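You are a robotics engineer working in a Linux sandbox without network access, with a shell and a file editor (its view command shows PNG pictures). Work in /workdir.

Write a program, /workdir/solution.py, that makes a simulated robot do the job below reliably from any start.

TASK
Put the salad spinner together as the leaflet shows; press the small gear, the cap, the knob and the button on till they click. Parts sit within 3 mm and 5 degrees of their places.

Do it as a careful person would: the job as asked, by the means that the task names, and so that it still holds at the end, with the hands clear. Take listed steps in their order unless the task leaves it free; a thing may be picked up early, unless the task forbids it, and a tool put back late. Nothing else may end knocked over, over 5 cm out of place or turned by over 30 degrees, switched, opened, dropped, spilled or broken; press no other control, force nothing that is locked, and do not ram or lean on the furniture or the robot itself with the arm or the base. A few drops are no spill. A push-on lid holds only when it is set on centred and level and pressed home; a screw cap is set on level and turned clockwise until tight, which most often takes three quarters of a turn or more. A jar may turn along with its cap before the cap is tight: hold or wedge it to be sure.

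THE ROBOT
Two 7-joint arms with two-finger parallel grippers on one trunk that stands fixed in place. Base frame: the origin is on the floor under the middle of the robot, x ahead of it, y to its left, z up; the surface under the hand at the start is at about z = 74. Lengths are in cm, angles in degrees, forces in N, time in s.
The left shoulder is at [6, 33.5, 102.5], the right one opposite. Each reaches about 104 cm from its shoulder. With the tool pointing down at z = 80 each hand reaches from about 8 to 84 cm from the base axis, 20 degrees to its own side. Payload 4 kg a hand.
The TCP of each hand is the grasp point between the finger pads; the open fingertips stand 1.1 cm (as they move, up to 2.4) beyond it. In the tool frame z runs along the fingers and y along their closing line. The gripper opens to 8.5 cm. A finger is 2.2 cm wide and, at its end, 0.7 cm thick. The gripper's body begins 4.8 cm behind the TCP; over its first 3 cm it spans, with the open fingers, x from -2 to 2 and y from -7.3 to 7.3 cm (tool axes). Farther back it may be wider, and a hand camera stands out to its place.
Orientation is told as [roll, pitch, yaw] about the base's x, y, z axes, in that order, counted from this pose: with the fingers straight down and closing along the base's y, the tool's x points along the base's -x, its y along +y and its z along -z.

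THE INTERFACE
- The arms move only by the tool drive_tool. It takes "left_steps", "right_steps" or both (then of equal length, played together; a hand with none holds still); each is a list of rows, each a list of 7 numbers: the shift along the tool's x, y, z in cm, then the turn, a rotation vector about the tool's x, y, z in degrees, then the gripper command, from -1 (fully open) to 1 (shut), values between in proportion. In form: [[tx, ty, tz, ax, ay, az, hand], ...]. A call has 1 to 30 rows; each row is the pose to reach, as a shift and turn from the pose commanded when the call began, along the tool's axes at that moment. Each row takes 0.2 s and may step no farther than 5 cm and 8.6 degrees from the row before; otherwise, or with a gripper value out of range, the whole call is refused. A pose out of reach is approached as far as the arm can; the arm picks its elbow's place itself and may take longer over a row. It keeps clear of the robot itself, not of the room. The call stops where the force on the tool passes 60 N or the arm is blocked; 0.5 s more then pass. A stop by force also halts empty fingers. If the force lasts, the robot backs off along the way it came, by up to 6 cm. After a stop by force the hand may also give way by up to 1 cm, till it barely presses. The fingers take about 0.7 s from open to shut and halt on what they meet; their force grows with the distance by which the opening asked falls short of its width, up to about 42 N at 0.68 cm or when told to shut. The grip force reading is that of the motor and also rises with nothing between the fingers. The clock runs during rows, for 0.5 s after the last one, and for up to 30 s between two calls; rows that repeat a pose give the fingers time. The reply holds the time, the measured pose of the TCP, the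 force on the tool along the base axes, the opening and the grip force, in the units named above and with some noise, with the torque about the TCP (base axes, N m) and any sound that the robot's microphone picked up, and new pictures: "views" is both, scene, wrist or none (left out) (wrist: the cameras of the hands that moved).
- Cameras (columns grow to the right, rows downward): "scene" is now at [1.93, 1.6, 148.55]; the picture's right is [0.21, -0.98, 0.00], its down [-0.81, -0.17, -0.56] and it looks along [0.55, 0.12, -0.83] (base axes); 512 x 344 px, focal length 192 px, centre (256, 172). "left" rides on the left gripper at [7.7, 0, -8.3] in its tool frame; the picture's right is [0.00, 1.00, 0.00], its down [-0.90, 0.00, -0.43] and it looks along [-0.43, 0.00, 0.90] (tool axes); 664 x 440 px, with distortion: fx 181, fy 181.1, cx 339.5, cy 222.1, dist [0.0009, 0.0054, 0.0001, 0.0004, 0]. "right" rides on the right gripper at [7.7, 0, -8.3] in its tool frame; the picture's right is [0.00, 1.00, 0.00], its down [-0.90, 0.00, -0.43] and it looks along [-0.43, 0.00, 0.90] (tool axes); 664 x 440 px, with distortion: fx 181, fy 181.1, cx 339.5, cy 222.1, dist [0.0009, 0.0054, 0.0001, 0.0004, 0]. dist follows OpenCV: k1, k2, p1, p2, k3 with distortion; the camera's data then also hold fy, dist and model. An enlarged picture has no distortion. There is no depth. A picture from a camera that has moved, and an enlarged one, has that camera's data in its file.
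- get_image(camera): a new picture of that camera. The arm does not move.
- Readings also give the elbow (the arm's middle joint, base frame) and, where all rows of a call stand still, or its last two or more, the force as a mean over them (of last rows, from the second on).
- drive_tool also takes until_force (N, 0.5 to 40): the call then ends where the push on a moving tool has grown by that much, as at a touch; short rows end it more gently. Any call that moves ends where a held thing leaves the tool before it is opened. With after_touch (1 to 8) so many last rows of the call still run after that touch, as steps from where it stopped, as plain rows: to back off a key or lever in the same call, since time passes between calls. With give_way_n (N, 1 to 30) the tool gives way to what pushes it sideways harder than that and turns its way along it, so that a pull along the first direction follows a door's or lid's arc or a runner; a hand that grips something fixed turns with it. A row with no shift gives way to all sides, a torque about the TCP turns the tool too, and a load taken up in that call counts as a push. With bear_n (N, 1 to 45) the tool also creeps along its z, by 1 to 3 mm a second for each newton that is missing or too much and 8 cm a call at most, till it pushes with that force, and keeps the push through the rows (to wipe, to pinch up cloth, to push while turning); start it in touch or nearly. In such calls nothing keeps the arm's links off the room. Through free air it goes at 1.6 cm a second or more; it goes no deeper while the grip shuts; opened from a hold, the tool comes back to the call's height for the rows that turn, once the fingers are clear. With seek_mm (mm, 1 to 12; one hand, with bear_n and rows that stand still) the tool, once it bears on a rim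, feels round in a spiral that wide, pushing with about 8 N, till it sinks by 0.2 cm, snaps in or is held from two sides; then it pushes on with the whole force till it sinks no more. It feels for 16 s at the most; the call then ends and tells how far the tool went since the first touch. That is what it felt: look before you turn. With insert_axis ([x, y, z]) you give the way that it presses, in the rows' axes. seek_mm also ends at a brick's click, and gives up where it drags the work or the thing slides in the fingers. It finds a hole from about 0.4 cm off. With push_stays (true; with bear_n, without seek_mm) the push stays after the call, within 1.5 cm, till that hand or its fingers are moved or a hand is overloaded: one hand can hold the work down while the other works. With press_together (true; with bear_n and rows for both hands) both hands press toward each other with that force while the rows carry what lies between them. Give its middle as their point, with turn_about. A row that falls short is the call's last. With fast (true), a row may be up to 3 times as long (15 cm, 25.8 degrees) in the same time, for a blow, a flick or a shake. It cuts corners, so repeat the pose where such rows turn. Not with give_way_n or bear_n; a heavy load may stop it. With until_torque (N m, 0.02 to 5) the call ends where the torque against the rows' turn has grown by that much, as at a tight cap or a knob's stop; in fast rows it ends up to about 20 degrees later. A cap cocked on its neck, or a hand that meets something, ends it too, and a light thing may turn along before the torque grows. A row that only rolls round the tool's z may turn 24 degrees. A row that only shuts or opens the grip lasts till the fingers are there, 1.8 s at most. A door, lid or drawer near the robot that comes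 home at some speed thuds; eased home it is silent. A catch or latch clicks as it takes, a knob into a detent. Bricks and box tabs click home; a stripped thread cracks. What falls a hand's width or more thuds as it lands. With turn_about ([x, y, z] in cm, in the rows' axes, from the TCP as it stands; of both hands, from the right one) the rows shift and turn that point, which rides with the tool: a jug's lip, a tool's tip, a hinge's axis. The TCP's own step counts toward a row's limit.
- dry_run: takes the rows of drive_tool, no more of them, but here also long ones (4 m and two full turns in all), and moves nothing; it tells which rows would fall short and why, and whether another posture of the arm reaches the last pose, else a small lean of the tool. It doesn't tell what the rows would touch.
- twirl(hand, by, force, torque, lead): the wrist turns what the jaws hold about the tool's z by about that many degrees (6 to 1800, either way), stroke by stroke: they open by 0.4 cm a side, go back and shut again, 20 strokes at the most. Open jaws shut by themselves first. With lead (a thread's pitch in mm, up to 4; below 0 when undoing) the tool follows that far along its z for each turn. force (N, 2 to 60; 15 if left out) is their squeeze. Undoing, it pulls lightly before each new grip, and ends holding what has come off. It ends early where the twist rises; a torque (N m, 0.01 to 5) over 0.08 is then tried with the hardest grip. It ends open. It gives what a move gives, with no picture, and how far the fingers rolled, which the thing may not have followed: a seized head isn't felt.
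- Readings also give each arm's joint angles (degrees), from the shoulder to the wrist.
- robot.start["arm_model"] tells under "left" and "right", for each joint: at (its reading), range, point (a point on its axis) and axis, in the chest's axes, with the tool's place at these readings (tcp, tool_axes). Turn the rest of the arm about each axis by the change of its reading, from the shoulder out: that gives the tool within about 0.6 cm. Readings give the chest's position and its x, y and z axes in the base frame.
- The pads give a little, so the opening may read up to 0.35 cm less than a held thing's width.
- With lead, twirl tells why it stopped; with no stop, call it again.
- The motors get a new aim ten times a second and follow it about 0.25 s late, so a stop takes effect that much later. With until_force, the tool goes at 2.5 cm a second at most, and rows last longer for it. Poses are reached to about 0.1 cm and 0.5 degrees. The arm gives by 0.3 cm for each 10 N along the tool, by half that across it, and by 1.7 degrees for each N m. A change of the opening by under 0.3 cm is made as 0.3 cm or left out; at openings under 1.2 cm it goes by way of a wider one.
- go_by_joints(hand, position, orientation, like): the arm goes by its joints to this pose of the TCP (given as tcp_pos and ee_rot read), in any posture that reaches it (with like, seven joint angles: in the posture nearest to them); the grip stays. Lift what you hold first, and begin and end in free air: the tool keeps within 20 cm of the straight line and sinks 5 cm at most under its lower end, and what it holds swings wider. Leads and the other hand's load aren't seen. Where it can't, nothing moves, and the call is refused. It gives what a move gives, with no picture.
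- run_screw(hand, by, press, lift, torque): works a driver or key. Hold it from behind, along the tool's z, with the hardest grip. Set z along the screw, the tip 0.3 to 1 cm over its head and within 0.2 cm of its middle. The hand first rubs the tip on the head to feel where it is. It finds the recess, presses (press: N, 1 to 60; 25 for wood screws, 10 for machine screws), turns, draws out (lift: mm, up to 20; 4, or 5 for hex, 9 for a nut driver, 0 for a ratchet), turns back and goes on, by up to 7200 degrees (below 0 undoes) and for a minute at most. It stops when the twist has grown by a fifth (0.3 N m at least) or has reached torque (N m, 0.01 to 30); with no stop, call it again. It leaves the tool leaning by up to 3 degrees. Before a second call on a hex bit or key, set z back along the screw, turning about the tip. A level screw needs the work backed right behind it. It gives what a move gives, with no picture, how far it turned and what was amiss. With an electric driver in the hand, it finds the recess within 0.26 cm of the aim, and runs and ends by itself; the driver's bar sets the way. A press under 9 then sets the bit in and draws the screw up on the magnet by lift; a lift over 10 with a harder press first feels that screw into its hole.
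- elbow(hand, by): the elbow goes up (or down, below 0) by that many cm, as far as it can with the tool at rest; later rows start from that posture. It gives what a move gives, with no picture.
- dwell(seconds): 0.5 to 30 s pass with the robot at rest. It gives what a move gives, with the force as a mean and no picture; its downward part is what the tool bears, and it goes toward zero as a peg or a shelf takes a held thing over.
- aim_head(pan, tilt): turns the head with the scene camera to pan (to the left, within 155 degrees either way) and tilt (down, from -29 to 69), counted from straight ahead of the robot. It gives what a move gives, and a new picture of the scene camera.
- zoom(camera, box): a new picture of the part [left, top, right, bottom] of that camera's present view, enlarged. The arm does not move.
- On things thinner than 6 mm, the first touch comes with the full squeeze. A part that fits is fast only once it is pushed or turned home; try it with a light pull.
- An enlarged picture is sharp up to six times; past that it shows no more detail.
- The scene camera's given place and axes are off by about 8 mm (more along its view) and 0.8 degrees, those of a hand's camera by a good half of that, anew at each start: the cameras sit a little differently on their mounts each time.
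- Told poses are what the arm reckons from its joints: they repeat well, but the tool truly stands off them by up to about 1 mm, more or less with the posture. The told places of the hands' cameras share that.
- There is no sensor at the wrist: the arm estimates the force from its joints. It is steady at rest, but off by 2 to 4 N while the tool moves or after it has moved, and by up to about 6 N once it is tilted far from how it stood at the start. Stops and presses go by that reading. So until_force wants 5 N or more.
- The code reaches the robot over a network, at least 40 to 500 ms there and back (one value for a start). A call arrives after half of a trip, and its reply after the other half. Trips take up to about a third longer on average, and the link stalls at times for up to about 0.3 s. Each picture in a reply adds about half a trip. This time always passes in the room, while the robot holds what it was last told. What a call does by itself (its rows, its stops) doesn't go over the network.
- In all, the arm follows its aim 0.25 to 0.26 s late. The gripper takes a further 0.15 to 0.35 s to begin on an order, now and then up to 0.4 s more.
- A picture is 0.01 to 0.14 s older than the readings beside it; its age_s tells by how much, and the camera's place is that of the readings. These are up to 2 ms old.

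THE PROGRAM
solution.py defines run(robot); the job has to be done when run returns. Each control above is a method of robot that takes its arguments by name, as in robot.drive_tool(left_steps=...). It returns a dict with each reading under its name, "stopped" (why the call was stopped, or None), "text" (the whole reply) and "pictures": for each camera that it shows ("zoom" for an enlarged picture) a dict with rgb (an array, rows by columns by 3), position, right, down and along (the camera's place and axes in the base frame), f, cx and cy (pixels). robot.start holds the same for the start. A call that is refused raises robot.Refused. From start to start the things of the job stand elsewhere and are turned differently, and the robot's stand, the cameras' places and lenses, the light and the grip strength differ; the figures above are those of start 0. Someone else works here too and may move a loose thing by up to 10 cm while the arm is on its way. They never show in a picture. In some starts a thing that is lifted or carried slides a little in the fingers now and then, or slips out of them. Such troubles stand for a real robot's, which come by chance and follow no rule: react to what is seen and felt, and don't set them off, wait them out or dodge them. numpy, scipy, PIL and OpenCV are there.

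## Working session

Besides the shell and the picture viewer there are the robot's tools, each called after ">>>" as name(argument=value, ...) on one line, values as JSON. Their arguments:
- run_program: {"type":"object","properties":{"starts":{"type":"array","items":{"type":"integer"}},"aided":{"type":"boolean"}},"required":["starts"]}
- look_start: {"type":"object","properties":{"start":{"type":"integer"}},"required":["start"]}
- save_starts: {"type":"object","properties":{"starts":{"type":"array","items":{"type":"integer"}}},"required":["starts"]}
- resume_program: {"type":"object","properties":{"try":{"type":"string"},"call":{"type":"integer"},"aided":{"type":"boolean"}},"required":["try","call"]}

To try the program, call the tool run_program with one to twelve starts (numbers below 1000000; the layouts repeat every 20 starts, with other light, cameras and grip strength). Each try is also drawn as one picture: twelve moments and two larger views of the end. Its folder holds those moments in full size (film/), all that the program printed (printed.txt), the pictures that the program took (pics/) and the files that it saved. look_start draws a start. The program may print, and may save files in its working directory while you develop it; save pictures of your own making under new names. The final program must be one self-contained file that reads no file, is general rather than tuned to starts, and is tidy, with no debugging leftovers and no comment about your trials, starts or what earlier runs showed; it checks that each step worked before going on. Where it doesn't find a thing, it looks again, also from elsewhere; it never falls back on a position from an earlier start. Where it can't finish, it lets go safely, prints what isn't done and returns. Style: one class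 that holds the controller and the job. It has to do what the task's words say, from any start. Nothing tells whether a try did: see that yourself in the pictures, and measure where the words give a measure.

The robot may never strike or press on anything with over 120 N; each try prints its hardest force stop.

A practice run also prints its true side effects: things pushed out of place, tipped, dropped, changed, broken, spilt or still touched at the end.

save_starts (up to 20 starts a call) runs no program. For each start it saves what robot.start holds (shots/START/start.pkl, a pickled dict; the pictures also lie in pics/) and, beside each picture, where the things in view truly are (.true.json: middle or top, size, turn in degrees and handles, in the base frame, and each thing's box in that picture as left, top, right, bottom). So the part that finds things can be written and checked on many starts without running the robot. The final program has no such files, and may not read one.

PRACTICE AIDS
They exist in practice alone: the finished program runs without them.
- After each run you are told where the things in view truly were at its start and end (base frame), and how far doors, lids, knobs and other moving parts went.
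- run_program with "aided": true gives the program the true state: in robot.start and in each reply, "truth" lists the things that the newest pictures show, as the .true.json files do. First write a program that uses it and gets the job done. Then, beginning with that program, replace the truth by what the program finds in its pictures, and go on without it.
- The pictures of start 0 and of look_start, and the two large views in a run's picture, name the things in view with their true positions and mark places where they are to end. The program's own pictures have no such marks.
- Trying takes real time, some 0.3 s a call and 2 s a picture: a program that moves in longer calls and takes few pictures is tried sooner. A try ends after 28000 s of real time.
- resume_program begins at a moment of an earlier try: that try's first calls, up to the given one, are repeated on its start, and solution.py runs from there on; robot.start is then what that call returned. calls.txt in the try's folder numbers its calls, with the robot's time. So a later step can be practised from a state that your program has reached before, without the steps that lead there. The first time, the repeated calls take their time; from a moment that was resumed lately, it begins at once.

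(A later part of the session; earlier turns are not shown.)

```bash
cd /workdir; cat src/d_fit.py src/m_motion.py
```

```text
# ------------------------------------------------------------------------- fitting model edges
def aimed(view, mount):
    """The view with its told place and axes corrected by the mount's error."""
    return SimpleNamespace(**{**vars(view), "eye": view.told_eye + view.told_axes.T @ mount[3:],
                              "axes": turn(mount[:3]) @ view.told_axes})


def project(view, points):
    q = (np.asarray(points, float) - view.eye) @ view.axes.T
    return q[..., :2] / np.maximum(q[..., 2:], 1e-3) * view.f + view.centre


def ray(view, pixel):
    return unit(np.append((np.asarray(pixel) - view.centre) / view.f, 1.0) @ view.axes)


def in_picture(view, pixels, margin=4):
    size = np.array(view.image.shape[1::-1])
    return np.all((pixels > margin) & (pixels < size - 1 - margin), axis=-1)


def behind_solids(points, eye, shape):
    """Which points the shape hides from the eye, all in the shape's frame."""
    hidden = np.zeros(len(points), bool)
    dx, dy, dz = (eye - points).T[:, :, None]
    for solid in shape:
        if solid.clear:
            continue
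        x, y, z = (points - solid.at).T[:, :, None]
        (r0, z0), (r1, z1) = solid.corners[:-1].T, solid.corners[1:].T
        with np.errstate(all="ignore"):
            t = (z0 - z) / dz
            r = np.hypot(x + t * dx, y + t * dy)
            hit = (z0 == z1) & (t > 0) & (t < 1) & ((r - r0) * (r - r1) < 0)
            slope = (r1 - r0) / (z1 - z0)
            radius, growth = r0 + slope * (z - z0), slope * dz
            a, b = dx * dx + dy * dy - growth ** 2, x * dx + y * dy - radius * growth
            root = np.sqrt(b * b - a * (x * x + y * y - radius ** 2))
            for t in ((-b - root) / a, (-b + root) / a):
                hit |= (t > 0) & (t < 1) & ((z + t * dz - z0) * (z + t * dz - z1) < 0)
        hidden |= hit.any(axis=1)
    return hidden


def behind_hand(view, points, margin=0.04):
    """Which points the camera's own gripper hides."""
    if view.tool is None:
        return np.zeros(len(points), bool)
    boxes = hand_boxes(view.opening)[:-3]
    eye = local(view.tool, view.eye)
    way = (local(view.tool, points) - eye)[:, None, :]
    with np.errstate(all="ignore"):
        low, high = (boxes[:, 0] - margin - eye) / way, (boxes[:, 1] + margin - eye) / way
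    enter, leave = np.minimum(low, high).max(axis=2), np.maximum(low, high).min(axis=2)
    return np.any((enter < leave) & (leave > 0) & (enter < 1), axis=1)


def model_edges(shape, eye, spacing):
    """Points and tangents along the rings and outlines that the shape shows to the eye."""
    points, tangents, normals = [], [], []

    def add(solid, radius, height, angle, tangent, normal):
        c, s = np.cos(angle), np.sin(angle)
        points.append(np.column_stack([radius * c, radius * s, height + 0 * c]) + solid.at)
        tangents.append(np.column_stack([tangent[0] * c - tangent[1] * s,
                                         tangent[0] * s + tangent[1] * c, tangent[2] + 0 * c]))
        normals.append(np.column_stack([normal[0] * c, normal[0] * s, normal[1] + 0 * c]))

    for solid in shape:
        steps = np.diff(solid.corners, axis=0)
        lengths = np.linalg.norm(steps, axis=1)
        outward = steps[:, ::-1] * [1, -1] / lengths[:, None]
        for i in np.flatnonzero(solid.shown):
            radius, height = solid.corners[i]
            count = int(np.clip(2 * np.pi * radius / spacing, 14, 140))
            normal = (outward[i - 1] if i else [0, 0.5]) + outward[min(i, len(steps) - 1)]
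            add(solid, radius, height, (np.arange(count) + 0.5) * 2 * np.pi / count, (0, 1, 0),
                unit(normal))
        e = eye - solid.at
        for i in np.flatnonzero(solid.shown[1:] & (outward[:, 0] > 0.2)):
            cosine = ((outward[i] @ solid.corners[i] - outward[i, 1] * e[2])
                      / (outward[i, 0] * np.hypot(e[0], e[1]) + 1e-9))
            count = int(min(lengths[i] * np.hypot(e[0], e[1]) / np.linalg.norm(e) / spacing, 40))
            if abs(cosine) < 1 and count:
                line = solid.corners[i] + np.outer((np.arange(count) + 0.5) / count, steps[i])
                for sign in (-1, 1):
                    angle = np.full(count, np.arctan2(e[1], e[0]) + sign * np.arccos(cosine))
                    add(solid, *line.T, angle, (steps[i, 0], 0, steps[i, 1]), outward[i])
    points, tangents, normals = np.vstack(points), np.vstack(tangents), np.vstack(normals)
    seen = ~behind_solids(points + 0.012 * normals, eye, shape)
    return points[seen], tangents[seen]


def expected_edges(view, shape, frame, others=()):
    """Where the shape's edges should show: points in its frame, pixels and normals."""
    eye = local(frame, view.eye)
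    points, tangents = model_edges(shape, eye, 7 * np.linalg.norm(eye) / view.f)
    world = place(frame, points)
    pixels = project(view, world)
    along = project(view, world + 0.01 * tangents @ frame.R.T) - pixels
    normals = along[:, ::-1] * [1, -1] / (np.linalg.norm(along, axis=1)[:, None] + 1e-12)
    seen = in_picture(view, pixels) & ~behind_hand(view, world)
    for other, where in others:
        seen &= ~behind_solids(local(where, world), local(where, view.eye), other)
    return points[seen], pixels[seen], normals[seen]


def nearest_edges(view, pixels, normals, window):
    """Offset along each normal to the likeliest edge in the picture, and its weight."""
    if not len(pixels):
        return np.zeros(0), np.zeros(0)
    steps = np.arange(-int(window) - 2, int(window) + 3)
    across = normals[:, ::-1] * [-1, 1]
    profile = 0.0
    for side in (-2, 0, 2):
        line = (pixels + side * across)[:, None, :] + steps[:, None] * normals[:, None, :]
        profile = profile + cv2.remap(view.image, line.astype(np.float32), None, cv2.INTER_LINEAR,
                                      borderMode=cv2.BORDER_REPLICATE) / 3
    slope = np.linalg.norm(profile[:, 2:] - profile[:, :-2], axis=2) / 2
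    a, b, c = slope[:, :-2], slope[:, 1:-1], slope[:, 2:]
    peak = (b > a) & (b >= c)
    offsets = steps[2:-2] + np.where(peak, 0.5 * (a - c) / np.minimum(a - 2 * b + c, -1e-6), 0)
    weights = np.where(peak, b ** 3 / (b ** 3 + view.faint ** 3), 0)
    best = np.argmax(weights * np.exp(-0.5 * (offsets / (0.6 * window)) ** 2), axis=1)
    rows = np.arange(len(best))
    return offsets[rows, best], weights[rows, best]


def edge_maps(view):
    """How much each pixel looks like an edge, for eight directions of the edge's normal."""
    if not view.maps:
        gx, gy = (cv2.Sobel(view.image, cv2.CV_32F, *order) / 8 for order in ((1, 0), (0, 1)))
        for k in range(8):
            c, s = float(np.cos(k * np.pi / 8)), float(np.sin(k * np.pi / 8))
            power, cross = ((gx * c + gy * s) ** 2).sum(axis=2), ((gy * c - gx * s) ** 2).sum(axis=2)
            edge = cv2.GaussianBlur(power / (power + 4 * cross + 3 * view.faint ** 2), (0, 0), 1.3)
            view.maps.append(edge - cv2.GaussianBlur(edge, (0, 0), 5))
    return view.maps


def best_shift(view, pixels, normals, reach):
    """The shift in the picture that lays the expected edges best on real ones, and its score."""
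    maps = [np.pad(m, reach) for m in edge_maps(view)]
    directions = np.round(np.arctan2(normals[:, 1], normals[:, 0]) * 8 / np.pi).astype(int) % 8
    size = 2 * reach + 1
    total = np.zeros((size, size), np.float32)
    for (u, v), k in zip(np.round(pixels).astype(int), directions):
        total += maps[k][v:v + size, u:u + size]
    v, u = np.unravel_index(np.argmax(total), total.shape)
    return np.array([u - reach, v - reach], float), float(total[v, u])


def fit_shape(views, shape, guess, spread, search=0.0, others=(), mount=None, windows=(6, 4, 3, 2)):
    """Fit the shape's frame to the edges in the views.

    spread gives how far the guess may be off: along x, y, z in cm, in tilt and in spin in degrees.
    search (cm) first slides the model over each picture.  With mount, the camera's mounting error
    is fitted too.  Each view may be off by the small error of the arm's own reckoning.
    The result's support is the share of the expected edges that the worst view confirms.
    """
    pivot = np.array([0.0, 0.0, np.mean([s.corners[:, 1].mean() for s in shape])])
    start = place(guess, pivot)
    mount_spread = [1e-7] * 6 if mount is None else [0.012] * 3 + [0.6] * 3
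    prior = np.concatenate([spread[:3], np.radians([spread[3], spread[3], spread[4]]), mount_spread,
                            [0.03 if len(views) > 1 else 1e-5] * (3 * len(views))])
    state = np.zeros(len(prior))

    def unpack():
        R = guess.R @ turn([state[3], state[4], 0]) @ turn([0, 0, state[5]])
        cameras = [aimed(v, v.mount if mount is None else mount + state[6:12]) for v in views]
        for k, camera in enumerate(cameras):
            camera.eye = camera.eye + state[12 + 3 * k:15 + 3 * k]
        return Frame(R, start + state[:3] - R @ pivot), cameras

    for window in ([0] if search else []) + list(windows):
        frame, cameras = unpack()
        matches = []
        for camera in cameras:
            points, pixels, normals = expected_edges(camera, shape, frame, others)
            if window:
                offsets, weights = nearest_edges(camera, pixels, normals, window)
                found = pixels + offsets[:, None] * normals
            else:
                reach = int(search * camera.f / np.linalg.norm(start - camera.eye)) + 1
                found = pixels + best_shift(camera, pixels, normals, reach)[0]
                weights = np.ones(len(pixels))
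            matches.append((points, found, normals, weights * 60 / max(len(points), 60)))
        for _ in range(3):
            frame, cameras = unpack()
            normal_matrix, gradient = np.diag(prior ** -2.0), state / prior ** 2
            for k, (camera, (points, found, normals, weights)) in enumerate(zip(cameras, matches)):
                world = place(frame, points)
                q = (world - camera.eye) @ camera.axes.T
                error = ((project(camera, world) - found) * normals).sum(axis=1)
                g = np.column_stack([normals, -(normals * q[:, :2]).sum(axis=1) / q[:, 2]])
                g *= camera.f / q[:, 2:]
                G = g @ camera.axes
                J = np.zeros((len(points), len(state)))
                J[:, :3], J[:, 12 + 3 * k:15 + 3 * k] = G, -G
                moment = np.cross(world - start - state[:3], G)
                J[:, 3:6] = moment @ np.column_stack([guess.R[:, :2], frame.R[:, 2]])
                J[:, 6:9], J[:, 9:12] = np.cross(q, g), -G @ camera.told_axes.T
                w = weights / (1 + (3 * error / (window or 60)) ** 2) / (1 if window else 25)
                normal_matrix += J.T @ (J * w[:, None])
                gradient += J.T @ (w * error)
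            state -= np.linalg.solve(normal_matrix, gradient)
    frame, cameras = unpack()
    confirmed, counts = [], []
    for camera in cameras:
        _, pixels, normals = expected_edges(camera, shape, frame, others)
        offsets, weights = nearest_edges(camera, pixels, normals, 2.5)
        confirmed.append(float((weights * np.exp(-0.5 * (offsets / 0.9) ** 2)).sum()))
        counts.append(len(pixels))
    return SimpleNamespace(frame=frame, mount=None if mount is None else mount + state[6:12],
                           support=min(c / max(n, 12) for c, n in zip(confirmed, counts)),
                           confirmed=sum(confirmed), expected=sum(counts), cameras=cameras,
                           strain=float(np.abs(state[12:]).max()))


def make_view(picture, mount, tool, opening):
    """A picture made ready for measuring, with its camera and the gripper that it may show."""
    u, _, vt = np.linalg.svd(np.array([picture["right"], picture["down"], picture["along"]], float))
    rgb = picture["rgb"].astype(np.float32)
    image = cv2.GaussianBlur(255 * (rgb / 255) ** 0.75, (0, 0), 0.9)
    grain = float(np.median(np.linalg.norm(image[:, 2:] - image[:, :-2], axis=2))) / 2
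    view = SimpleNamespace(rgb=rgb, image=image, faint=0.8 + 1.5 * grain, maps=[], f=picture["f"],
                           centre=np.array([picture["cx"], picture["cy"]]) - 0.5, mount=mount,
                           told_eye=np.array(picture["position"], float), told_axes=u @ vt,
                           tool=tool, opening=opening)
    return aimed(view, mount)


class SpinnerJob:
    """The controller of both arms and the assembly job."""

    def __init__(self, robot):
        self.robot = robot
        self.reading = robot.start
        self.yaw = {hand: robot.start[hand + "_ee_rot"][2] for hand in SIDE}
        self.grip = {hand: -1.0 for hand in SIDE}
        self.mount = {name: np.zeros(6) for name in ("left", "right", "scene")}
        self.lens = {}
        for name, picture in robot.start["pictures"].items():
            tool = self.tool(name) if name in SIDE else Frame(np.eye(3), np.zeros(3))
            axes = np.array([picture["right"], picture["down"], picture["along"]], float)
            self.lens[name] = SimpleNamespace(
                eye=local(tool, picture["position"]), axes=axes @ tool.R, f=picture["f"],
                centre=np.array([picture["cx"], picture["cy"]]), size=picture["rgb"].shape[1::-1])

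    # ------------------------------------------------------------------------------- readings
    def pose(self, hand):
        return np.array([*self.reading[hand + "_tcp_pos"], *self.reading[hand + "_ee_rot"][:2],
                         self.yaw[hand]], float)

    def tool(self, hand):
        return tool_frame(self.pose(hand))

    def opening(self, hand):
        return float(self.reading[hand + "_gripper_width"])

    def force(self, hand):
        return np.array(self.reading[hand + "_force"], float)

    def note(self, reply):
        """Keep a reply's readings, with the yaws counted on through whole turns."""
        self.reading = reply
        for hand in SIDE:
            self.yaw[hand] += wrap(reply[hand + "_ee_rot"][2] - self.yaw[hand])
        return reply

    # --------------------------------------------------------------------------------- motion
    def pose_of(self, hand, frame):
        """The tool frame as a pose, with its yaw in the turn that the wrist can reach there."""
        roll, pitch, yaw = Rotation.from_matrix(frame.R @ TOOL_DOWN).as_euler("xyz", degrees=True)
        middle = azimuth(frame.p[:2] - SHOULDER[hand]) + SIDE[hand] * 145
        return np.array([*frame.p, roll, pitch, middle + wrap(yaw - middle)])

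    def rows(self, hand, poses):
        here = self.tool(hand)
        steps = []
        for pose in poses:
            there = compose(inverse(here), tool_frame(pose))
            rotvec = Rotation.from_matrix(there.R).as_rotvec(degrees=True)
            steps.append([*map(float, there.p), *map(float, rotvec), self.grip[hand]])
        return steps

    def drive(self, hand, rows, **options):
        return self.note(self.robot.drive_tool(**{hand + "_steps": rows}, **options))

    def move(self, hand, *waypoints, step=4.0, **options):
        """Go through the poses along straight lines; tell whether the last one was reached."""
        path, last = [], self.pose(hand)
        for goal in map(np.asarray, waypoints):
            change = goal - last
            count = max(np.linalg.norm(change[:3]) / step, np.abs(change[3:]).sum() / 7.5)
            path += list(np.linspace(last, goal, int(count) + 2)[1:]) + [goal]
            last = goal
        path.pop()
        while path:
            turned = np.abs(np.array(path)[:, 3:] - self.pose(hand)[3:]).sum(axis=1)
            count = min([30, len(path), *np.flatnonzero(turned > 160)[:1]])
            reply = self.drive(hand, self.rows(hand, path[:count]), **options)
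            miss = np.abs(self.pose(hand) - path[count - 1])
            if reply["stopped"] or np.linalg.norm(miss[:3]) > 0.5 or miss[3:].sum() > 2.5:
                return False
            path = path[count:]
        return True

    def settle(self, hand, pose, tolerance=0.025):
        """Take out what is left between the tool and the pose, in free air."""
        for _ in range(4):
            miss = np.abs(self.pose(hand) - pose)
            if miss[:3].max() < tolerance and miss[3:].max() < 0.35:
                break
            self.move(hand, pose)

    def set_opening(self, hand, width):
        self.grip[hand] = float(np.clip(1 - 2 * width / FULL_OPENING, -1, 1))
        self.drive(hand, [[0.0] * 6 + [self.grip[hand]]] * 3)

    # -------------------------------------------------------------------------------- cameras
    def look(self, camera, centre, radius):
        """An enlarged picture of the ball about the centre, as far as the camera sees it."""
        lens = self.lens[camera]
        tool = self.tool(camera) if camera in SIDE else None
        middle = (np.asarray(centre) if tool is None else local(tool, centre)) - lens.eye
        ball = (middle + radius * np.vstack([np.eye(3), -np.eye(3)]) @ lens.axes) @ lens.axes.T
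        pixels = ball[:, :2] / np.maximum(ball[:, 2:], 1.0) * lens.f + lens.centre
        size = np.array(lens.size, float)
        low, high = (np.clip(bound, 0, size) for bound in (pixels.min(axis=0), pixels.max(axis=0)))
        half = size / 2 * max(*((high - low) / size), 1 / MAX_ZOOM)
        mid = np.clip((low + high) / 2, half, size - half)
        box = [int(round(v)) for v in (*(mid - half), *(mid + half))]
        picture = self.robot.zoom(camera=camera, box=box)["pictures"]["zoom"]
        return make_view(picture, self.mount[camera], tool, tool and self.opening(camera))
```

```bash
cd /workdir; cat dev/x0.py dev/x1.py dev/x2.py dev/rec.py dev/lg.py dev/off.py
```

```text
def show(f): 
    return f"p={f.frame.p.round(3)} tilt={tilt_of(f.frame):.2f} az={azimuth(f.frame.R[:,2]):.0f} yaw={azimuth(f.frame.R[:,0]):.1f} sup={f.support:.2f} {f.confirmed:.0f}/{f.expected} strain={f.strain:.3f}"+('' if f.mount is None else f" mount {np.degrees(f.mount[:3]).round(2)} {f.mount[3:].round(3)}")
class X(SpinnerJob):
    def __init__(s,robot):
        super().__init__(robot); s.T={t['name']:t for t in robot.start['truth']}
    def tr(s,*names):
        r=s.robot.get_image(camera='scene')
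        for t in r['truth']: s.T[t['name']]=t
        for n in names: t=s.T[n]; print('  TRUE',n,t['centre'],t['yaw'],t['tilt'],t['foot_top_z'])
    def st(s,h,tag):
        r=s.reading; ex=[l for l in r['text'].split('\n') if not l.startswith(('left','right','t:','chest','head'))]
        print(s.robot._n,tag,s.pose(h).round(2),'F',r[h+'_force'],'w',s.opening(h),r[h+'_grip_force'],[e[:90] for e in ex])
    def eye(s,h,P,off,yaw=0,pitch=0):
        R=tool_frame(np.array([0,0,0,0,pitch,yaw])).R
        ok=s.move(h,[*(np.array(P)+turn_z(yaw)@np.array(off,float)-R@CAMERA_IN_TOOL),0,pitch,yaw])
        if not ok: s.st(h,'SHORT')
    def cal(s,h,name,g,rad):
        V=[]
        for yaw,off in ((0,(-12,0,26)),(0,(-8,-8*SIDE[h],26)),(90*SIDE[h],(-7,3*SIDE[h],26)),(180*SIDE[h],(-3,0,26))):
            s.eye(h,g.p,off,yaw); V.append(s.look(h,g.p,rad))
        f=fit_shape(V,SHAPES[name],g,(2,2,.001,.01,5),search=1.5,mount=np.zeros(6)); print(name,show(f)); s.mount[h]=f.mount
        return f.frame
    def meas(s,h,name,g,rad,offs,dz=0,yaw=0,spread=(1,1,.05,1,5),others=()):
        V=[]; P=place(g,[0,0,dz])
        for off in offs:
            s.eye(h,P,off,yaw); V.append(s.look(h,P,rad))
        f=fit_shape(V,SHAPES[name],g,spread,search=.6,others=others); print(name,show(f)); return f.frame
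    def pick(s,h,P,w,yaw,lift=4):
        g=np.array([P[0],P[1],P[2]+tip_depth(w),0,0,yaw]); u=np.array([0,0,1,0,0,0.])
        s.move(h,g+6*u); s.set_opening(h,w+1.6); s.move(h,g+1*u); s.settle(h,g+1*u); s.move(h,g,step=.3,until_force=8); s.st(h,'down')
        s.set_opening(h,0); s.st(h,'shut'); t=s.tool(h); s.move(h,g+lift*u,step=1.5); s.st(h,'lifted'); return t
    def inhand(s,h,name,held,rad,dz=0):
        t=s.tool(h); g=compose(t,held); f=fit_shape([s.look(h,place(g,[0,0,dz]),rad)],SHAPES[name],g,(.3,.3,.3,3,3),search=.3)
        print(s.robot._n,'inhand',name,show(f),'moved',(f.frame.p-g.p).round(3)); return compose(inverse(t),f.frame)
    def lower(s,h,held,target,above,force=6):
        g=s.pose_of(h,compose(target,inverse(held))); u=np.array([0,0,1,0,0,0.])
        s.move(h,g+above*u,step=2); s.settle(h,g+above*u); s.st(h,'hover'); s.move(h,g-.5*u,step=.2,until_force=force); s.st(h,'down'); print('   left',s.pose(h)[2]-g[2])
        return g
    def release(s,h,w,up=8):
        s.set_opening(h,w); s.move(h,s.pose(h)+[0,0,up,0,0,0],step=2)
def run(robot):
    s=X(_Rec(robot)); c=lambda n:s.T[n]['centre'][:2]; u=np.array([0,0,1,0,0,0.])
    cover=s.cal('left','cover',upright(*c('basket cover'),74),8.5)
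    s.move('left',[45,35,100,0,0,0])
    lid=s.cal('right','lid',upright(*c('spinner lid'),74,s.T['spinner lid']['yaw']),10.3)
    s.move('right',[45,-30,100,0,0,0])
    bowl=s.meas('left','bowl',upright(*c('spinner bowl'),74),11,[(-6,6,24),(-12,0,24)],dz=5)
    # shift the bowl by its rim
    t=s.pick('left',bowl.p+[0,8.85,8.6],.3,0,lift=1)
    s.look('left',bowl.p+[0,0,5],11)
    s.move('left',s.pose('left')+[-8,3,0,0,0,0],step=1); s.move('left',s.pose('left')-1.5*u,step=.2,until_force=6); s.st('left','bowl down'); s.release('left',2.5,10)
    s.tr('spinner bowl')
    bowl=s.meas('left','bowl',upright(*c('spinner bowl'),74),11,[(-6,6,24),(-12,0,24)],dz=5)
    bowl=s.meas('left','bowl',bowl,3,[(-6,0,26),(-12,6,26)],dz=1)
    basket=s.meas('left','basket',upright(*c('spinner basket'),74),9,[(-4,0,22),(-12,-5,22)],dz=7)
    t=s.pick('left',basket.p+[0,0,8.4],1.0,0,lift=12.5); held=compose(inverse(t),basket)
    held=s.inhand('left','basket',held,8.5,8)
    s.move('left',[*bowl.p[:2],s.pose('left')[2],0,0,0],step=2.5)
    s.lower('left',held,upright(*bowl.p[:2],74.9),2); s.inhand('left','basket',held,8.5,8); s.release('left',3)
    s.tr('spinner bowl','spinner basket')
    basket=s.meas('left','basket',upright(*bowl.p[:2],74.9),9,[(-4,0,22),(-12,5,22)],dz=7,spread=(1,1,1,3,.01))
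    cover=s.meas('left','cover',cover,8.5,[(-8,0,26)])
    t=s.pick('left',cover.p+[0,0,.42],3.0,0,lift=14); held=compose(inverse(t),cover)
    held=s.inhand('left','cover',held,8.5)
    s.move('left',[*bowl.p[:2],s.pose('left')[2],0,0,0],step=2.5)
    s.lower('left',held,Frame(np.eye(3),place(basket,[0,0,8])),4); s.inhand('left','cover',held,8.5); s.release('left',4.5)
    s.tr('spinner bowl','spinner basket','basket cover')
    s.meas('left','cover',Frame(np.eye(3),place(basket,[0,0,8])),9,[(-4,0,22),(-12,5,22)],spread=(1,1,1,3,.01))
    s.move('left',[40,38,100,0,0,0])
    cover=s.meas('right','cover',Frame(np.eye(3),place(basket,[0,0,8])),9,[(-6,0,22),(-12,-5,22)],spread=(1,1,1,3,.01))
    lid=s.meas('right','lid',lid,10.3,[(-8,0,26)])
    t=s.pick('right',place(lid,[POST_X,0,1.35]),1.2,azimuth(lid.R[:,0])+90,lift=13.5); held=compose(inverse(t),lid)
    held=s.inhand('right','lid',held,10.3,1)
    tgt=upright(*cover.p[:2],83.8,-70); g=s.pose_of('right',compose(tgt,inverse(held))); g[2]=s.pose('right')[2]; s.move('right',g,step=2.5)
    s.lower('right',held,tgt,3.2); s.inhand('right','lid',held,10.3,1); s.release('right',3)
    s.tr('spinner bowl','spinner basket','basket cover','spinner lid')
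    s.meas('right','lid',tgt,10.3,[(-6,0,20),(-12,-5,20)],spread=(1,1,1,3,3))
    s.look('right',tgt.p+[0,0,1.5],2)
    s.move('right',[45,-25,100,0,0,0]); s.tr('small gear','large gear','gear cap','crank knob','brake button')
def run(robot):
    import pickle
    with open('/workdir/runs/007_start0/log.pkl','rb') as f: st=pickle.load(f)[3]
    rec=_Rec(robot); now=robot.dwell(seconds=.5); rec.start=st
    s=X(rec); s.reading=now; s.yaw={h:now[h+'_ee_rot'][2] for h in SIDE}; s.grip={'left':.05,'right':.29}; u=np.array([0,0,1,0,0,0.])
    s.mount['right']=np.r_[np.radians([.18,.33,.39]),.346,.253,-.224]; s.mount['left']=np.r_[np.radians([-.05,-.34,.32]),-.176,.187,-.077]
    s.set_opening('left',8.5); s.set_opening('right',8.5)
    c=lambda n:s.T[n]['centre'][:2]; h='right'
    lid=upright(49.138,10.997,83.85,-70.4)
    def push():
        for i in range(9):
            s.drive(h,[[0,0,.08,0,0,0,s.grip[h]],[0,0,.17,0,0,0,s.grip[h]],[0,0,.25,0,0,0,s.grip[h]]]); s.st(h,'push')
            n=i+1
            if 'click' in s.reading['text'] or s.force(h)[2]>44: break
        s.drive(h,[[0,0,.25,0,0,0,s.grip[h]]]*2); s.st(h,'more')
        s.drive(h,[[0,0,-.25*k,0,0,0,s.grip[h]] for k in range(1,n+2)]); s.st(h,'back')
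    def under(name,held):
        P=compose(s.tool(h),held).p
        s.look('left',P+[0,0,.6],2)
    def put(name,held,t,yaw,above,rad,press=True):
        g=compose(s.tool(h),held); 
        R=turn_z(yaw-s.pose(h)[5])@g.R; tgt=Frame(turn_onto(R[:,2],UP)@R,np.array(t))
        p=s.pose_of(h,compose(tgt,inverse(held))); q=s.pose(h); q[2]=p[2]+5
        s.move(h,q,p+5*u,step=3); s.move(h,p+above*u); s.settle(h,p+above*u)
        held=s.inhand(h,name,held,rad,0); g=compose(s.tool(h),held); tgt=Frame(turn_onto(g.R[:,2],UP)@g.R,np.array(t))
        s.lower(h,held,tgt,above)
        if press: push()
        s.inhand(h,name,held,rad,0)
        s.release(h,s.opening(h)+1.5,6)
        return tgt
    offs=[(-9,0,15),(-3,-8,17)]
    s.move('left',[45,28,82,0,-70,-90]) and None; s.st('left','obs')
    s.move('left',[38,32,100,0,0,0])
    g=s.meas(h,'small gear',upright(*c('small gear'),74.7),2,offs,dz=1)
    t=s.pick(h,g.p+[0,0,.95],1.8,0); held=compose(inverse(t),g); held=s.inhand(h,'small gear',held,2,1)
    put('small gear',held,place(lid,[0,0,1.1]),20,2.0,2.5); s.tr('spinner bowl','spinner lid','small gear')
    g=s.meas(h,'large gear',upright(*c('large gear'),74.7,-119),4.4,offs,dz=1)
    t=s.pick(h,g.p+[0,0,.95],2.7,azimuth(g.R[:,0])+180-15); held=compose(inverse(t),g); held=s.inhand(h,'large gear',held,4.4,1)
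    lg=put('large gear',held,place(lid,[POST_X,0,1.1]),35,3.4,4.4,press=False); s.tr('spinner bowl','spinner lid','large gear')
    lg=s.meas(h,'large gear',lg,4.4,offs,dz=1,yaw=35,spread=(1,1,1,3,5))
    a=unit([-np.sin(.48),-.03,np.cos(.48)])
    g=s.meas(h,'cap',Frame(turn_onto(UP,a),np.array([39.1,-8.5,75.15])-.75*a),2,offs,dz=.7,spread=(1,1,1,8,.01)); a=g.R[:,2]
    T=Frame(turn_onto(UP,a)@turn_z(azimuth(a))@TOOL_DOWN@turn_z(0),g.p+a*(.35+tip_depth(2.2))); gp=s.pose_of(h,T); print(gp); back=np.r_[a,0,0,0]
    s.move(h,gp+14*u); s.set_opening(h,3.4); s.move(h,gp+4*back); s.move(h,gp+1*back); s.settle(h,gp+1*back); s.move(h,gp,step=.3,until_force=8); s.st(h,'down')
    s.set_opening(h,0); s.st(h,'shut'); held=compose(inverse(s.tool(h)),g); s.move(h,gp+2*back,gp+2*back+12*u,step=2); held=s.inhand(h,'cap',held,2,.7)
    s.move(h,[*s.pose(h)[:3],0,0,35])
    put('cap',held,place(lg,[0,0,1.8]),35,1.5,2.5); s.tr('spinner bowl','spinner lid','large gear','gear cap')
    g=s.meas(h,'button',upright(*c('brake button'),74),2,offs,dz=1)
    t=s.pick(h,g.p+[0,0,.9],2.0,0); held=compose(inverse(t),g); held=s.inhand(h,'button',held,2,1)
    put('button',held,place(lid,[SOCKET_X,0,1.1]),35,1.2,2.5); s.tr('spinner bowl','spinner lid','brake button')
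    a=heading(-126)
    g=s.meas(h,'knob',Frame(turn_onto(UP,a),np.array([42.9,-14.4,75.75])-1.7*a),2.6,offs,dz=1.7,spread=(1,1,.1,8,.01)); a=g.R[:,2]
    Rt=tool_frame(np.array([0,0,0,0,-25,azimuth(a)+180])).R; T=Frame(Rt,g.p+2.2*a-Rt[:,2]*(tip_depth(2.1)-.45)); gp=s.pose_of(h,T); print(gp); back=np.r_[-Rt[:,2],0,0,0]
    gp[5]=wrap(gp[5])
    s.move(h,gp+14*u); s.set_opening(h,3.4); s.move(h,gp+4*back); s.move(h,gp+1*back); s.settle(h,gp+1*back); s.move(h,gp,step=.3,until_force=8); s.st(h,'down')
    s.set_opening(h,0); s.st(h,'shut'); held=compose(inverse(s.tool(h)),g); s.move(h,gp+2*back,gp+2*back+10*u,step=2); held=s.inhand(h,'knob',held,2.6,1.7)
    for yaw in (-90,-135,-180,-225):
        print(yaw,s.robot.dry_run(right_steps=s.rows(h,np.linspace(s.pose(h),[62,-18,86,0,65,yaw],5)[1:].tolist()+[np.array([62,-18,76,0,65,yaw])]))['text'])
    s.move(h,[62,-18,86,0,65,-180]); s.st(h,'tilted'); print(s.reading['right_joint angles'],s.reading['right_elbow'])
    held=s.inhand(h,'knob',held,2.6,1.7); g=compose(s.tool(h),held); tgt=Frame(turn_onto(g.R[:,2],UP)@g.R,np.array([62,-18,74.]))
    s.lower(h,held,tgt,1); s.tr('crank knob'); s.release(h,4,12); s.tr('crank knob')
    s.move(h,[58,-18,90,0,0,0])
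    g=s.meas(h,'knob',upright(62,-18,74),2.6,offs,dz=1.7)
    t=s.pick(h,g.p+[0,0,1.1],2.1,0); held=compose(inverse(t),g); held=s.inhand(h,'knob',held,2.6,1.7)
    put('knob',held,place(lg,[PIN_X,0,.8]),wrap(azimuth(lg.R[:,0])+180),2.0,2.8); s.tr('spinner bowl','spinner lid','large gear','crank knob')
    s.eye(h,lid.p,(-14,0,18),35); s.look(h,lid.p+[0,0,2],8)
import pickle as _pk
class _Rec:
    """Development only: logs every call and reply."""
    def __init__(s,robot):
        s._r=robot; s.start=robot.start; s.Refused=robot.Refused; s._f=open('log.pkl','wb'); s._n=0
        s._dump('start',{},robot.start)
    def _dump(s,name,kw,r):
        _pk.dump((s._n,name,kw,r),s._f); s._f.flush()
    def __getattr__(s,name):
        def f(**kw):
            s._n+=1
            r=getattr(s._r,name)(**kw)
            s._dump(name,kw,r)
            return r
        return f
import pickle,glob
def load(run):
    if not '/' in run: run=sorted(glob.glob(f'/workdir/runs/{run}*'))[0]
    out=[]
    with open(run+'/log.pkl','rb') as f:
        while True:
            try: out.append(pickle.load(f))
            except EOFError: break
    return out
# offline helpers
import glob,sys,pickle
src=''.join(open(f).read() for f in sorted(glob.glob('/workdir/src/[a-l]_*.py')))
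exec(compile(src,'core','exec'))
from lg import load
def views_of(run,mounts=None):
    V={}; last=None
    for n,name,kw,r in (load(run) if isinstance(run,str) else run):
        if 'left_tcp_pos' in r: last=r
        if name=='zoom':
            h=kw['camera']; tool=op=None
            if h!='scene': tool=tool_frame(np.array([*last[h+'_tcp_pos'],*last[h+'_ee_rot']])); op=last[h+'_gripper_width']
            V[n]=make_view(r['pictures']['zoom'],(mounts or {}).get(h,np.zeros(6)),tool,op); V[n].hand=h; V[n].truth={t['name']:t for t in r.get('truth',[])}
    return V
def overlay(cam,shape,frame,others=(),im=None,gamma=1):
    if im is None: im=(255*(cam.rgb[...,::-1]/255)**gamma).astype(np.uint8).copy()
    _,px,n=expected_edges(cam,shape,frame,others); o,w=nearest_edges(cam,px,n,2.5)
    for (u,v),a,b in zip(px,o,w): cv2.circle(im,(int(round(u)),int(round(v))),1,(255,0,255) if abs(a)<1.2 and b>.4 else (255,255,0),-1)
    return im
def sheet(ims,path='/workdir/pics/m.png',cols=3,sc=1,labels=None,flip=True):
    ims=[cv2.resize(i[::-1,::-1] if flip else i,(int(664*sc),int(440*sc)),interpolation=cv2.INTER_AREA) for i in ims]
    for i,l in zip(ims,labels or []): cv2.putText(i,str(l),(3,13),0,.45,(0,0,0),3); cv2.putText(i,str(l),(3,13),0,.45,(0,255,255),1)
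    while len(ims)%cols: ims.append(0*ims[0])
    cv2.imwrite(path,np.vstack([np.hstack(ims[i:i+cols]) for i in range(0,len(ims),cols)]))
def show(f): 
    return f"p={f.frame.p.round(3)} tilt={tilt_of(f.frame):.2f} az={azimuth(f.frame.R[:,2]):.0f} yaw={azimuth(f.frame.R[:,0]):.1f} sup={f.support:.2f} {f.confirmed:.0f}/{f.expected} strain={f.strain:.3f}"+('' if f.mount is None else f" mount {np.degrees(f.mount[:3]).round(2)} {f.mount[3:].round(3)}")
```

```bash
cd /workdir; cat runs/008_start0/printed.txt | cut -c1-400
```

```text
3 obs [ 43.28  31.45  88.13   0.1  -46.2  -59.3 ] F [-2.3, 2.1, -0.3] w 8.47 0.0 ['the left upper arm leant on something, up to 26 N']
small gear p=[45.217 -6.949 74.731] tilt=1.04 az=17 yaw=0.0 sup=0.46 113/232 strain=0.012
16 down [45.25 -6.96 78.22 -0.1   0.3  -0.1 ] F [-0.3, 1.9, 1.5] w 3.43 0.1 []
17 shut [45.26 -6.96 78.25 -0.1   0.3  -0.1 ] F [-0.2, 1.8, 1.8] w 1.89 41.8 []
18 lifted [45.22 -6.99 82.15  0.    0.2  -0.1 ] F [0.1, 1.9, 0.6] w 1.89 42.1 []
19 inhand small gear p=[45.292 -6.983 78.566] tilt=0.97 az=-57 yaw=0.0 sup=0.61 93/152 strain=0.000 moved [ 0.109 -0.01  -0.066]
26 inhand small gear p=[48.996 10.995 87.059] tilt=0.55 az=-4 yaw=20.4 sup=0.59 84/143 strain=0.000 moved [-0.069 -0.078  0.092]
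31 hover [49.04 11.06 90.38 -0.8  -0.5  20.2 ] F [1.1, 1.6, -1.8] w 1.89 41.7 []
32 down [49.11 11.09 89.67 -0.6  -0.6  20.5 ] F [1.9, 1.0, -0.4] w 1.89 42.4 ['stopped in row 7 (right hand): the force on the tool changed by as much as was asked; the ']
   left 1.2292244809474653
33 push [49.07 11.09 89.69 -0.6  -0.8  20.5 ] F [1.4, 0.1, 3.9] w 1.89 42.2 []
34 push [49.09 11.12 89.68 -0.6  -0.8  20.5 ] F [1.0, -0.4, 6.4] w 1.89 42.3 []
35 push [49.06 11.04 88.93 -0.6  -0.7  20.5 ] F [0.7, 1.8, 0.4] w 1.89 41.6 []
36 push [49.07 11.01 88.73 -0.6  -0.7  20.5 ] F [0.4, 2.7, 1.0] w 1.89 41.6 []
37 push [49.08 11.03 88.68 -0.5  -0.7  20.5 ] F [0.0, 1.8, 4.3] w 1.89 41.9 []
38 push [49.1  11.05 88.67 -0.5  -0.8  20.5 ] F [-0.3, 1.4, 7.2] w 1.89 41.5 []
39 push [49.11 11.04 88.66 -0.5  -0.9  20.5 ] F [-1.1, 1.2, 11.4] w 1.89 41.7 []
40 push [49.11 11.13 88.63 -0.5  -1.1  20.5 ] F [-0.8, 0.6, 14.1] w 1.89 41.8 []
41 push [49.11 11.09 88.55 -0.4  -1.1  20.5 ] F [-1.4, 0.4, 17.0] w 1.89 41.3 ['heard: snap']
42 more [49.13 11.1  88.54 -0.4  -1.2  20.5 ] F [-1.7, 0.0, 19.7] w 1.89 41.9 []
43 back [49.03 11.05 89.61 -0.5  -0.7  20.5 ] F [0.4, 1.6, -3.4] w 1.89 42.0 []
44 inhand small gear p=[48.892 10.925 86.306] tilt=3.03 az=27 yaw=20.7 sup=0.54 79/145 strain=0.000 moved [-0.197 -0.069  0.187]
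  TRUE spinner bowl [49.3, 11.0, 79.3] -88.0 0 [74.0, 84.6]
  TRUE spinner lid [49.3, 11.1, 85.8] -71.0 0 [83.8, 87.7]
  TRUE small gear [49.4, 11.1, 86.0] 141.0 0 [85.0, 87.1]
large gear p=[ 46.384 -28.608  74.687] tilt=0.06 az=5 yaw=-118.8 sup=0.82 261/305 strain=0.017
59 down [ 46.35 -28.62  78.13   0.2   -0.1   46.2 ] F [-0.7, 3.5, 1.1] w 4.27 0.1 []
60 shut [ 46.34 -28.61  78.14  -0.4   -0.2   45.8 ] F [1.3, 2.0, 0.4] w 2.69 41.9 []
61 lifted [ 46.48 -28.57  82.03   0.2   -0.1   46.1 ] F [-0.8, 1.2, 0.5] w 2.69 41.9 []
62 inhand large gear p=[ 46.435 -28.582  78.601] tilt=0.51 az=-23 yaw=-118.9 sup=0.83 117/141 strain=0.000 moved [-0.059 -0.036  0.024]
66 inhand large gear p=[50.866  6.323 88.317] tilt=0.18 az=-169 yaw=-130.1 sup=0.83 126/152 strain=0.000 moved [ 0.02   0.031 -0.053]
71 hover [50.81  6.35 91.8  -0.1   0.1  35.  ] F [0.7, 0.8, 2.2] w 2.69 41.6 []
72 down [50.8   6.32 88.41 -0.3  -0.4  35.  ] F [-0.5, 1.9, 6.6] w 2.69 42.0 []
   left -0.02293906851869565
73 inhand large gear p=[50.819  6.306 84.96 ] tilt=0.09 az=49 yaw=-130.2 sup=0.74 110/149 strain=0.000 moved [ 0.013 -0.027  0.033]
  TRUE spinner bowl [49.3, 11.0, 79.3] -88.0 0 [74.0, 84.6]
  TRUE spinner lid [49.3, 11.1, 85.8] -71.0 0 [83.8, 87.7]
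  TRUE large gear [50.9, 6.4, 86.1] -130.0 0 [84.9, 87.2]
large gear p=[50.796  6.321 84.971] tilt=0.17 az=-46 yaw=-130.2 sup=0.74 233/304 strain=0.003
cap p=[39.404 -8.499 74.366] tilt=25.67 az=179 yaw=-0.4 sup=0.49 134/265 strain=0.017
[  38.18272625   -8.48104017   76.90646438    0.           25.67190942
 -180.82493515]
94 down [  38.2    -8.53   76.87    0.2    25.6  -180.8 ] F [0.2, 1.6, 0.2] w 3.36 0.0 []
95 shut [  38.19   -8.5    76.88    0.2    25.7  -180.2 ] F [-0.1, 2.1, 0.4] w 2.2 41.9 []
97 inhand cap p=[38.657 -8.635 88.261] tilt=26.06 az=179 yaw=-1.2 sup=0.53 96/180 strain=0.000 moved [ 0.122 -0.074  0.049]
106 inhand cap p=[50.835  6.272 88.216] tilt=1.29 az=160 yaw=-145.3 sup=0.49 88/180 strain=0.000 moved [ 0.093 -0.073  0.028]
111 hover [50.88  6.46 91.05  0.6   0.2  34.8 ] F [0.7, 1.7, 0.5] w 2.2 42.0 []
112 down [50.9   6.33 89.71  1.    0.3  34.9 ] F [0.2, 2.0, 1.9] w 2.2 41.5 ['stopped in row 11 (right hand): the force on the tool changed by as much as was asked; the']
   left 0.1655243344067685
113 push [50.94  6.37 89.68  0.9   0.2  34.9 ] F [-0.2, 0.8, 6.3] w 2.2 42.1 []
114 push [50.95  6.37 89.67  0.9   0.2  34.9 ] F [-0.9, 0.1, 9.2] w 2.2 41.7 []
115 push [50.93  6.39 89.65  0.9   0.1  34.9 ] F [-1.4, -0.8, 12.2] w 2.2 41.9 []
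116 push [50.92  6.39 89.64  0.8  -0.1  34.9 ] F [-0.7, -1.1, 16.3] w 2.2 41.8 []
117 push [50.93  6.4  89.63  0.9  -0.1  34.8 ] F [-1.3, -1.8, 19.1] w 2.2 42.4 []
118 push [50.92  6.37 89.55  0.7  -0.2  34.9 ] F [-2.0, -3.7, 22.8] w 2.2 42.2 ['heard: snap']
119 push [50.92  6.4  89.53  0.7  -0.2  34.9 ] F [-2.4, -4.4, 25.7] w 2.2 41.7 []
120 push [50.94  6.41 89.52  0.8  -0.3  34.9 ] F [-2.6, -3.7, 28.4] w 2.2 41.6 []
121 push [51.    6.45 89.25  0.7  -0.3  34.9 ] F [-2.1, -3.6, 28.9] w 2.2 41.9 []
122 more [51.01  6.47 89.24  0.7  -0.3  35.1 ] F [-1.8, -3.9, 32.5] w 2.2 41.4 []
123 back [50.84  6.4  89.52  0.8   0.6  35.3 ] F [0.0, 2.9, -2.7] w 2.2 41.9 []
124 inhand cap p=[50.596  6.275 87.033] tilt=3.82 az=44 yaw=-144.9 sup=0.54 96/178 strain=0.000 moved [-0.149 -0.036  0.286]
  TRUE spinner bowl [49.3, 11.1, 79.3] -88.0 0 [74.0, 84.6]
  TRUE spinner lid [49.2, 11.1, 85.8] -72.0 0 [83.8, 87.7]
  TRUE large gear [50.8, 6.3, 86.1] -132.0 0 [84.9, 87.2]
  TRUE gear cap [50.7, 6.3, 87.6] 49.0 0 [86.8, 88.3]
button p=[ 37.197 -29.684  73.999] tilt=0.57 az=-172 yaw=-4.1 sup=0.54 139/258 strain=0.011
139 down [ 37.25 -29.75  77.36  -0.3    0.1    0.3 ] F [1.0, 2.0, 1.4] w 3.67 0.1 []
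140 shut [ 37.26 -29.75  77.39  -0.3    0.     0.3 ] F [0.9, 1.9, 1.7] w 1.96 41.8 []
141 lifted [ 37.16 -29.66  81.41   0.2    0.1   -0.2 ] F [0.1, 1.4, 0.8] w 1.96 42.2 []
142 inhand button p=[ 37.286 -29.703  77.833] tilt=1.39 az=174 yaw=-4.5 sup=0.51 71/140 strain=0.000 moved [ 0.194 -0.138 -0.187]
149 inhand button p=[47.278 16.163 86.227] tilt=0.25 az=-111 yaw=30.9 sup=0.51 71/138 strain=0.000 moved [-0.052  0.006  0.046]
154 hover [47.25 16.12 89.78  0.5   1.4  35.1 ] F [-0.8, 1.3, -1.2] w 1.96 41.9 []
155 down [47.34 16.19 88.98  0.6   1.9  35.2 ] F [-0.8, 0.8, -0.1] w 1.96 41.8 ['stopped in row 7 (right hand): the force on the tool changed by as much as was asked; the ']
   left 0.4969952937181432
156 push [47.36 16.21 88.94  0.7   1.7  35.1 ] F [0.3, 1.4, 2.2] w 1.96 41.9 []
157 push [47.32 16.24 88.58  0.6   1.8  35.1 ] F [0.6, 2.0, 0.1] w 1.96 41.8 []
158 push [47.31 16.25 88.57  0.6   1.6  35.1 ] F [0.8, 1.3, 3.3] w 1.96 41.9 []
159 push [47.3  16.24 88.56  0.7   1.5  35.1 ] F [0.7, 2.1, 5.6] w 1.96 41.7 []
160 push [47.3  16.26 88.54  0.7   1.4  35.1 ] F [-0.3, 1.4, 9.7] w 1.96 41.9 []
161 push [47.31 16.27 88.53  0.7   1.3  35.1 ] F [-0.5, 1.1, 12.5] w 1.96 41.9 []
162 push [47.32 16.29 88.53  0.7   1.3  35.1 ] F [-1.0, 0.0, 16.6] w 1.96 41.8 []
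163 push [47.31 16.29 88.49  0.8   1.2  35.1 ] F [-1.5, -0.6, 19.4] w 1.96 41.8 []
164 push [47.33 16.24 88.41  0.7   1.2  35.1 ] F [-2.3, -1.4, 22.1] w 1.96 42.0 ['heard: snap']
165 more [47.33 16.24 88.4   0.7   1.1  35.1 ] F [-2.6, -1.4, 25.8] w 1.96 41.8 []
166 back [47.31 16.17 88.91  1.    1.9  35.2 ] F [-1.9, 2.4, -4.3] w 1.96 41.7 []
167 inhand button p=[47.256 16.245 85.402] tilt=0.86 az=-98 yaw=30.8 sup=0.39 53/136 strain=0.000 moved [-0.01   0.054  0.025]
  TRUE spinner bowl [49.2, 11.1, 79.3] -88.0 0 [74.0, 84.6]
  TRUE spinner lid [49.2, 11.1, 85.8] -70.0 0 [83.8, 87.7]
  TRUE brake button [47.4, 16.3, 86.1] 141.0 0 [85.0, 87.2]
knob p=[ 44.025 -13.143  75.65 ] tilt=90.13 az=-126 yaw=-36.6 sup=0.63 202/313 strain=0.023
[ 4.22075070e+01 -1.55989281e+01  7.74789627e+01  3.18055468e-15
 -2.50000000e+01  5.35026028e+01]
183 down [ 42.2  -15.5   77.45  -0.2  -24.8   53.3 ] F [1.1, 1.1, -0.8] w 3.43 0.0 []
184 shut [ 42.21 -15.53  77.49  -0.2  -24.8   53.3 ] F [1.1, 1.1, -0.5] w 2.06 42.2 []
186 inhand knob p=[ 43.404 -13.838  87.482] tilt=90.27 az=-126 yaw=-36.4 sup=0.48 76/159 strain=0.000 moved [-0.051  0.068  0.036]
-90 every row is in reach
-135 right hand would fall short: row 4, 5 (row 4: joint 5, 7 at its end (1 is at the shoulder); short by 0.9 cm and 52.0 degrees; another posture of the arm reaches the last pose)
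-180 right hand would fall short: row 4, 5 (row 4: joint 7 at its end (1 is at the shoulder); short by 1.8 cm and 100.0 degrees; another posture of the arm reaches the last pose)
-225 right hand would fall short: row 3, 4, 5 (row 3: joint 7 at its end (1 is at the shoulder); short by 2.0 cm and 115.0 degrees; another posture of the arm reaches the last pose)
193 tilted [  62.01  -17.99   86.06   -0.4    64.9  -180.  ] F [-0.5, 0.6, 2.2] w 2.06 41.9 []
[-6.8, 63.4, -49.5, 130.2, -31.4, -86.6, 38.3] [43.12, -38.19, 121.81]
194 inhand knob p=[ 63.743 -18.055  82.948] tilt=0.69 az=-29 yaw=126.2 sup=0.51 78/152 strain=0.000 moved [-0.056 -0.021 -0.079]
199 hover [  60.21  -17.81   78.09    0.4    65.5  -179.2 ] F [1.7, 2.6, 2.0] w 2.06 41.7 []
200 down [ 6.023e+01 -1.787e+01  7.706e+01  1.000e-01  6.570e+01 -1.800e+02] F [1.1, 2.2, 3.9] w 2.06 41.8 ['stopped in row 8 (right hand): the force on the tool changed by as much as was asked; the ']
   left -0.03336778141051866
  TRUE crank knob [61.9, -17.9, 75.7] 173.0 1 [74.0, 77.4]
  TRUE crank knob [61.9, -17.9, 75.7] 173.0 0 [74.0, 77.4]
knob p=[ 61.853 -17.962  73.999] tilt=0.27 az=-119 yaw=-3.2 sup=0.44 137/286 strain=0.022
218 down [ 61.85 -18.02  77.59  -0.4   -0.3    0.  ] F [-0.1, -0.8, 0.8] w 3.64 0.1 []
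219 shut [ 61.85 -17.99  77.59  -0.4   -0.3    0.  ] F [-0.1, -0.7, 0.7] w 2.06 42.2 []
220 lifted [ 61.89 -17.99  81.59   0.1    0.2    0.1 ] F [-1.0, 0.9, -0.3] w 2.06 41.7 []
221 inhand knob p=[ 61.882 -18.001  78.046] tilt=0.24 az=-101 yaw=-3.1 sup=0.49 76/154 strain=0.000 moved [ 0.021 -0.071  0.047]
228 inhand knob p=[48.982  4.189 87.805] tilt=0.72 az=62 yaw=47.1 sup=0.52 88/167 strain=0.000 moved [-0.091 -0.003 -0.021]
233 hover [49.27  4.26 91.34  0.2  -0.1  50.3 ] F [0.2, 1.6, 0.2] w 2.06 41.8 []
234 down [49.24  4.24 90.82  0.2  -0.1  50.3 ] F [0.4, 2.1, 1.0] w 2.06 42.1 ['stopped in row 6 (right hand): the force on the tool changed by as much as was asked; the ']
   left 1.4833792220874926
235 push [49.24  4.25 90.82  0.2  -0.2  50.3 ] F [0.1, 1.5, 4.0] w 2.06 41.9 []
236 push [49.24  4.25 90.81  0.2  -0.3  50.3 ] F [-0.7, 0.5, 8.7] w 2.06 41.7 []
237 push [49.24  4.25 90.81  0.1  -0.4  50.3 ] F [-1.2, -0.1, 11.8] w 2.06 42.1 []
238 push [49.25  4.27 90.81  0.1  -0.5  50.2 ] F [-2.0, -1.2, 16.3] w 2.06 42.0 []
239 push [49.25  4.28 90.8   0.   -0.7  50.2 ] F [-1.1, -1.5, 19.4] w 2.06 41.9 []
240 push [49.26  4.29 90.8   0.1  -0.7  50.2 ] F [-1.9, -2.7, 24.0] w 2.06 42.0 []
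241 push [49.29  4.32 90.8   0.1  -0.9  50.2 ] F [-2.4, -2.3, 26.7] w 2.06 41.1 []
242 push [49.35  4.32 90.55  0.2  -0.9  50.2 ] F [-2.4, -2.5, 26.2] w 2.06 42.1 []
243 push [49.35  4.33 90.54  0.1  -1.1  50.2 ] F [-2.1, -3.1, 31.4] w 2.06 42.0 []
244 more [49.36  4.36 90.54  0.3  -1.1  50.1 ] F [-2.8, -3.7, 34.6] w 2.06 41.5 []
245 back [49.23  4.22 90.77  0.4   0.   50.2 ] F [0.1, 2.8, 0.4] w 2.06 41.4 []
246 inhand knob p=[49.236  4.332 87.389] tilt=1.01 az=-102 yaw=47.0 sup=0.50 65/129 strain=0.000 moved [0.099 0.107 0.185]
  TRUE spinner bowl [49.3, 12.0, 79.3] -87.0 0 [74.0, 84.6]
  TRUE spinner lid [49.3, 11.9, 85.8] -69.0 0 [83.8, 87.7]
  TRUE large gear [51.0, 7.2, 86.1] -128.0 0 [84.9, 87.2]
  TRUE crank knob [42.2, 2.2, 75.0] -60.0 90 [73.6, 76.5]
```

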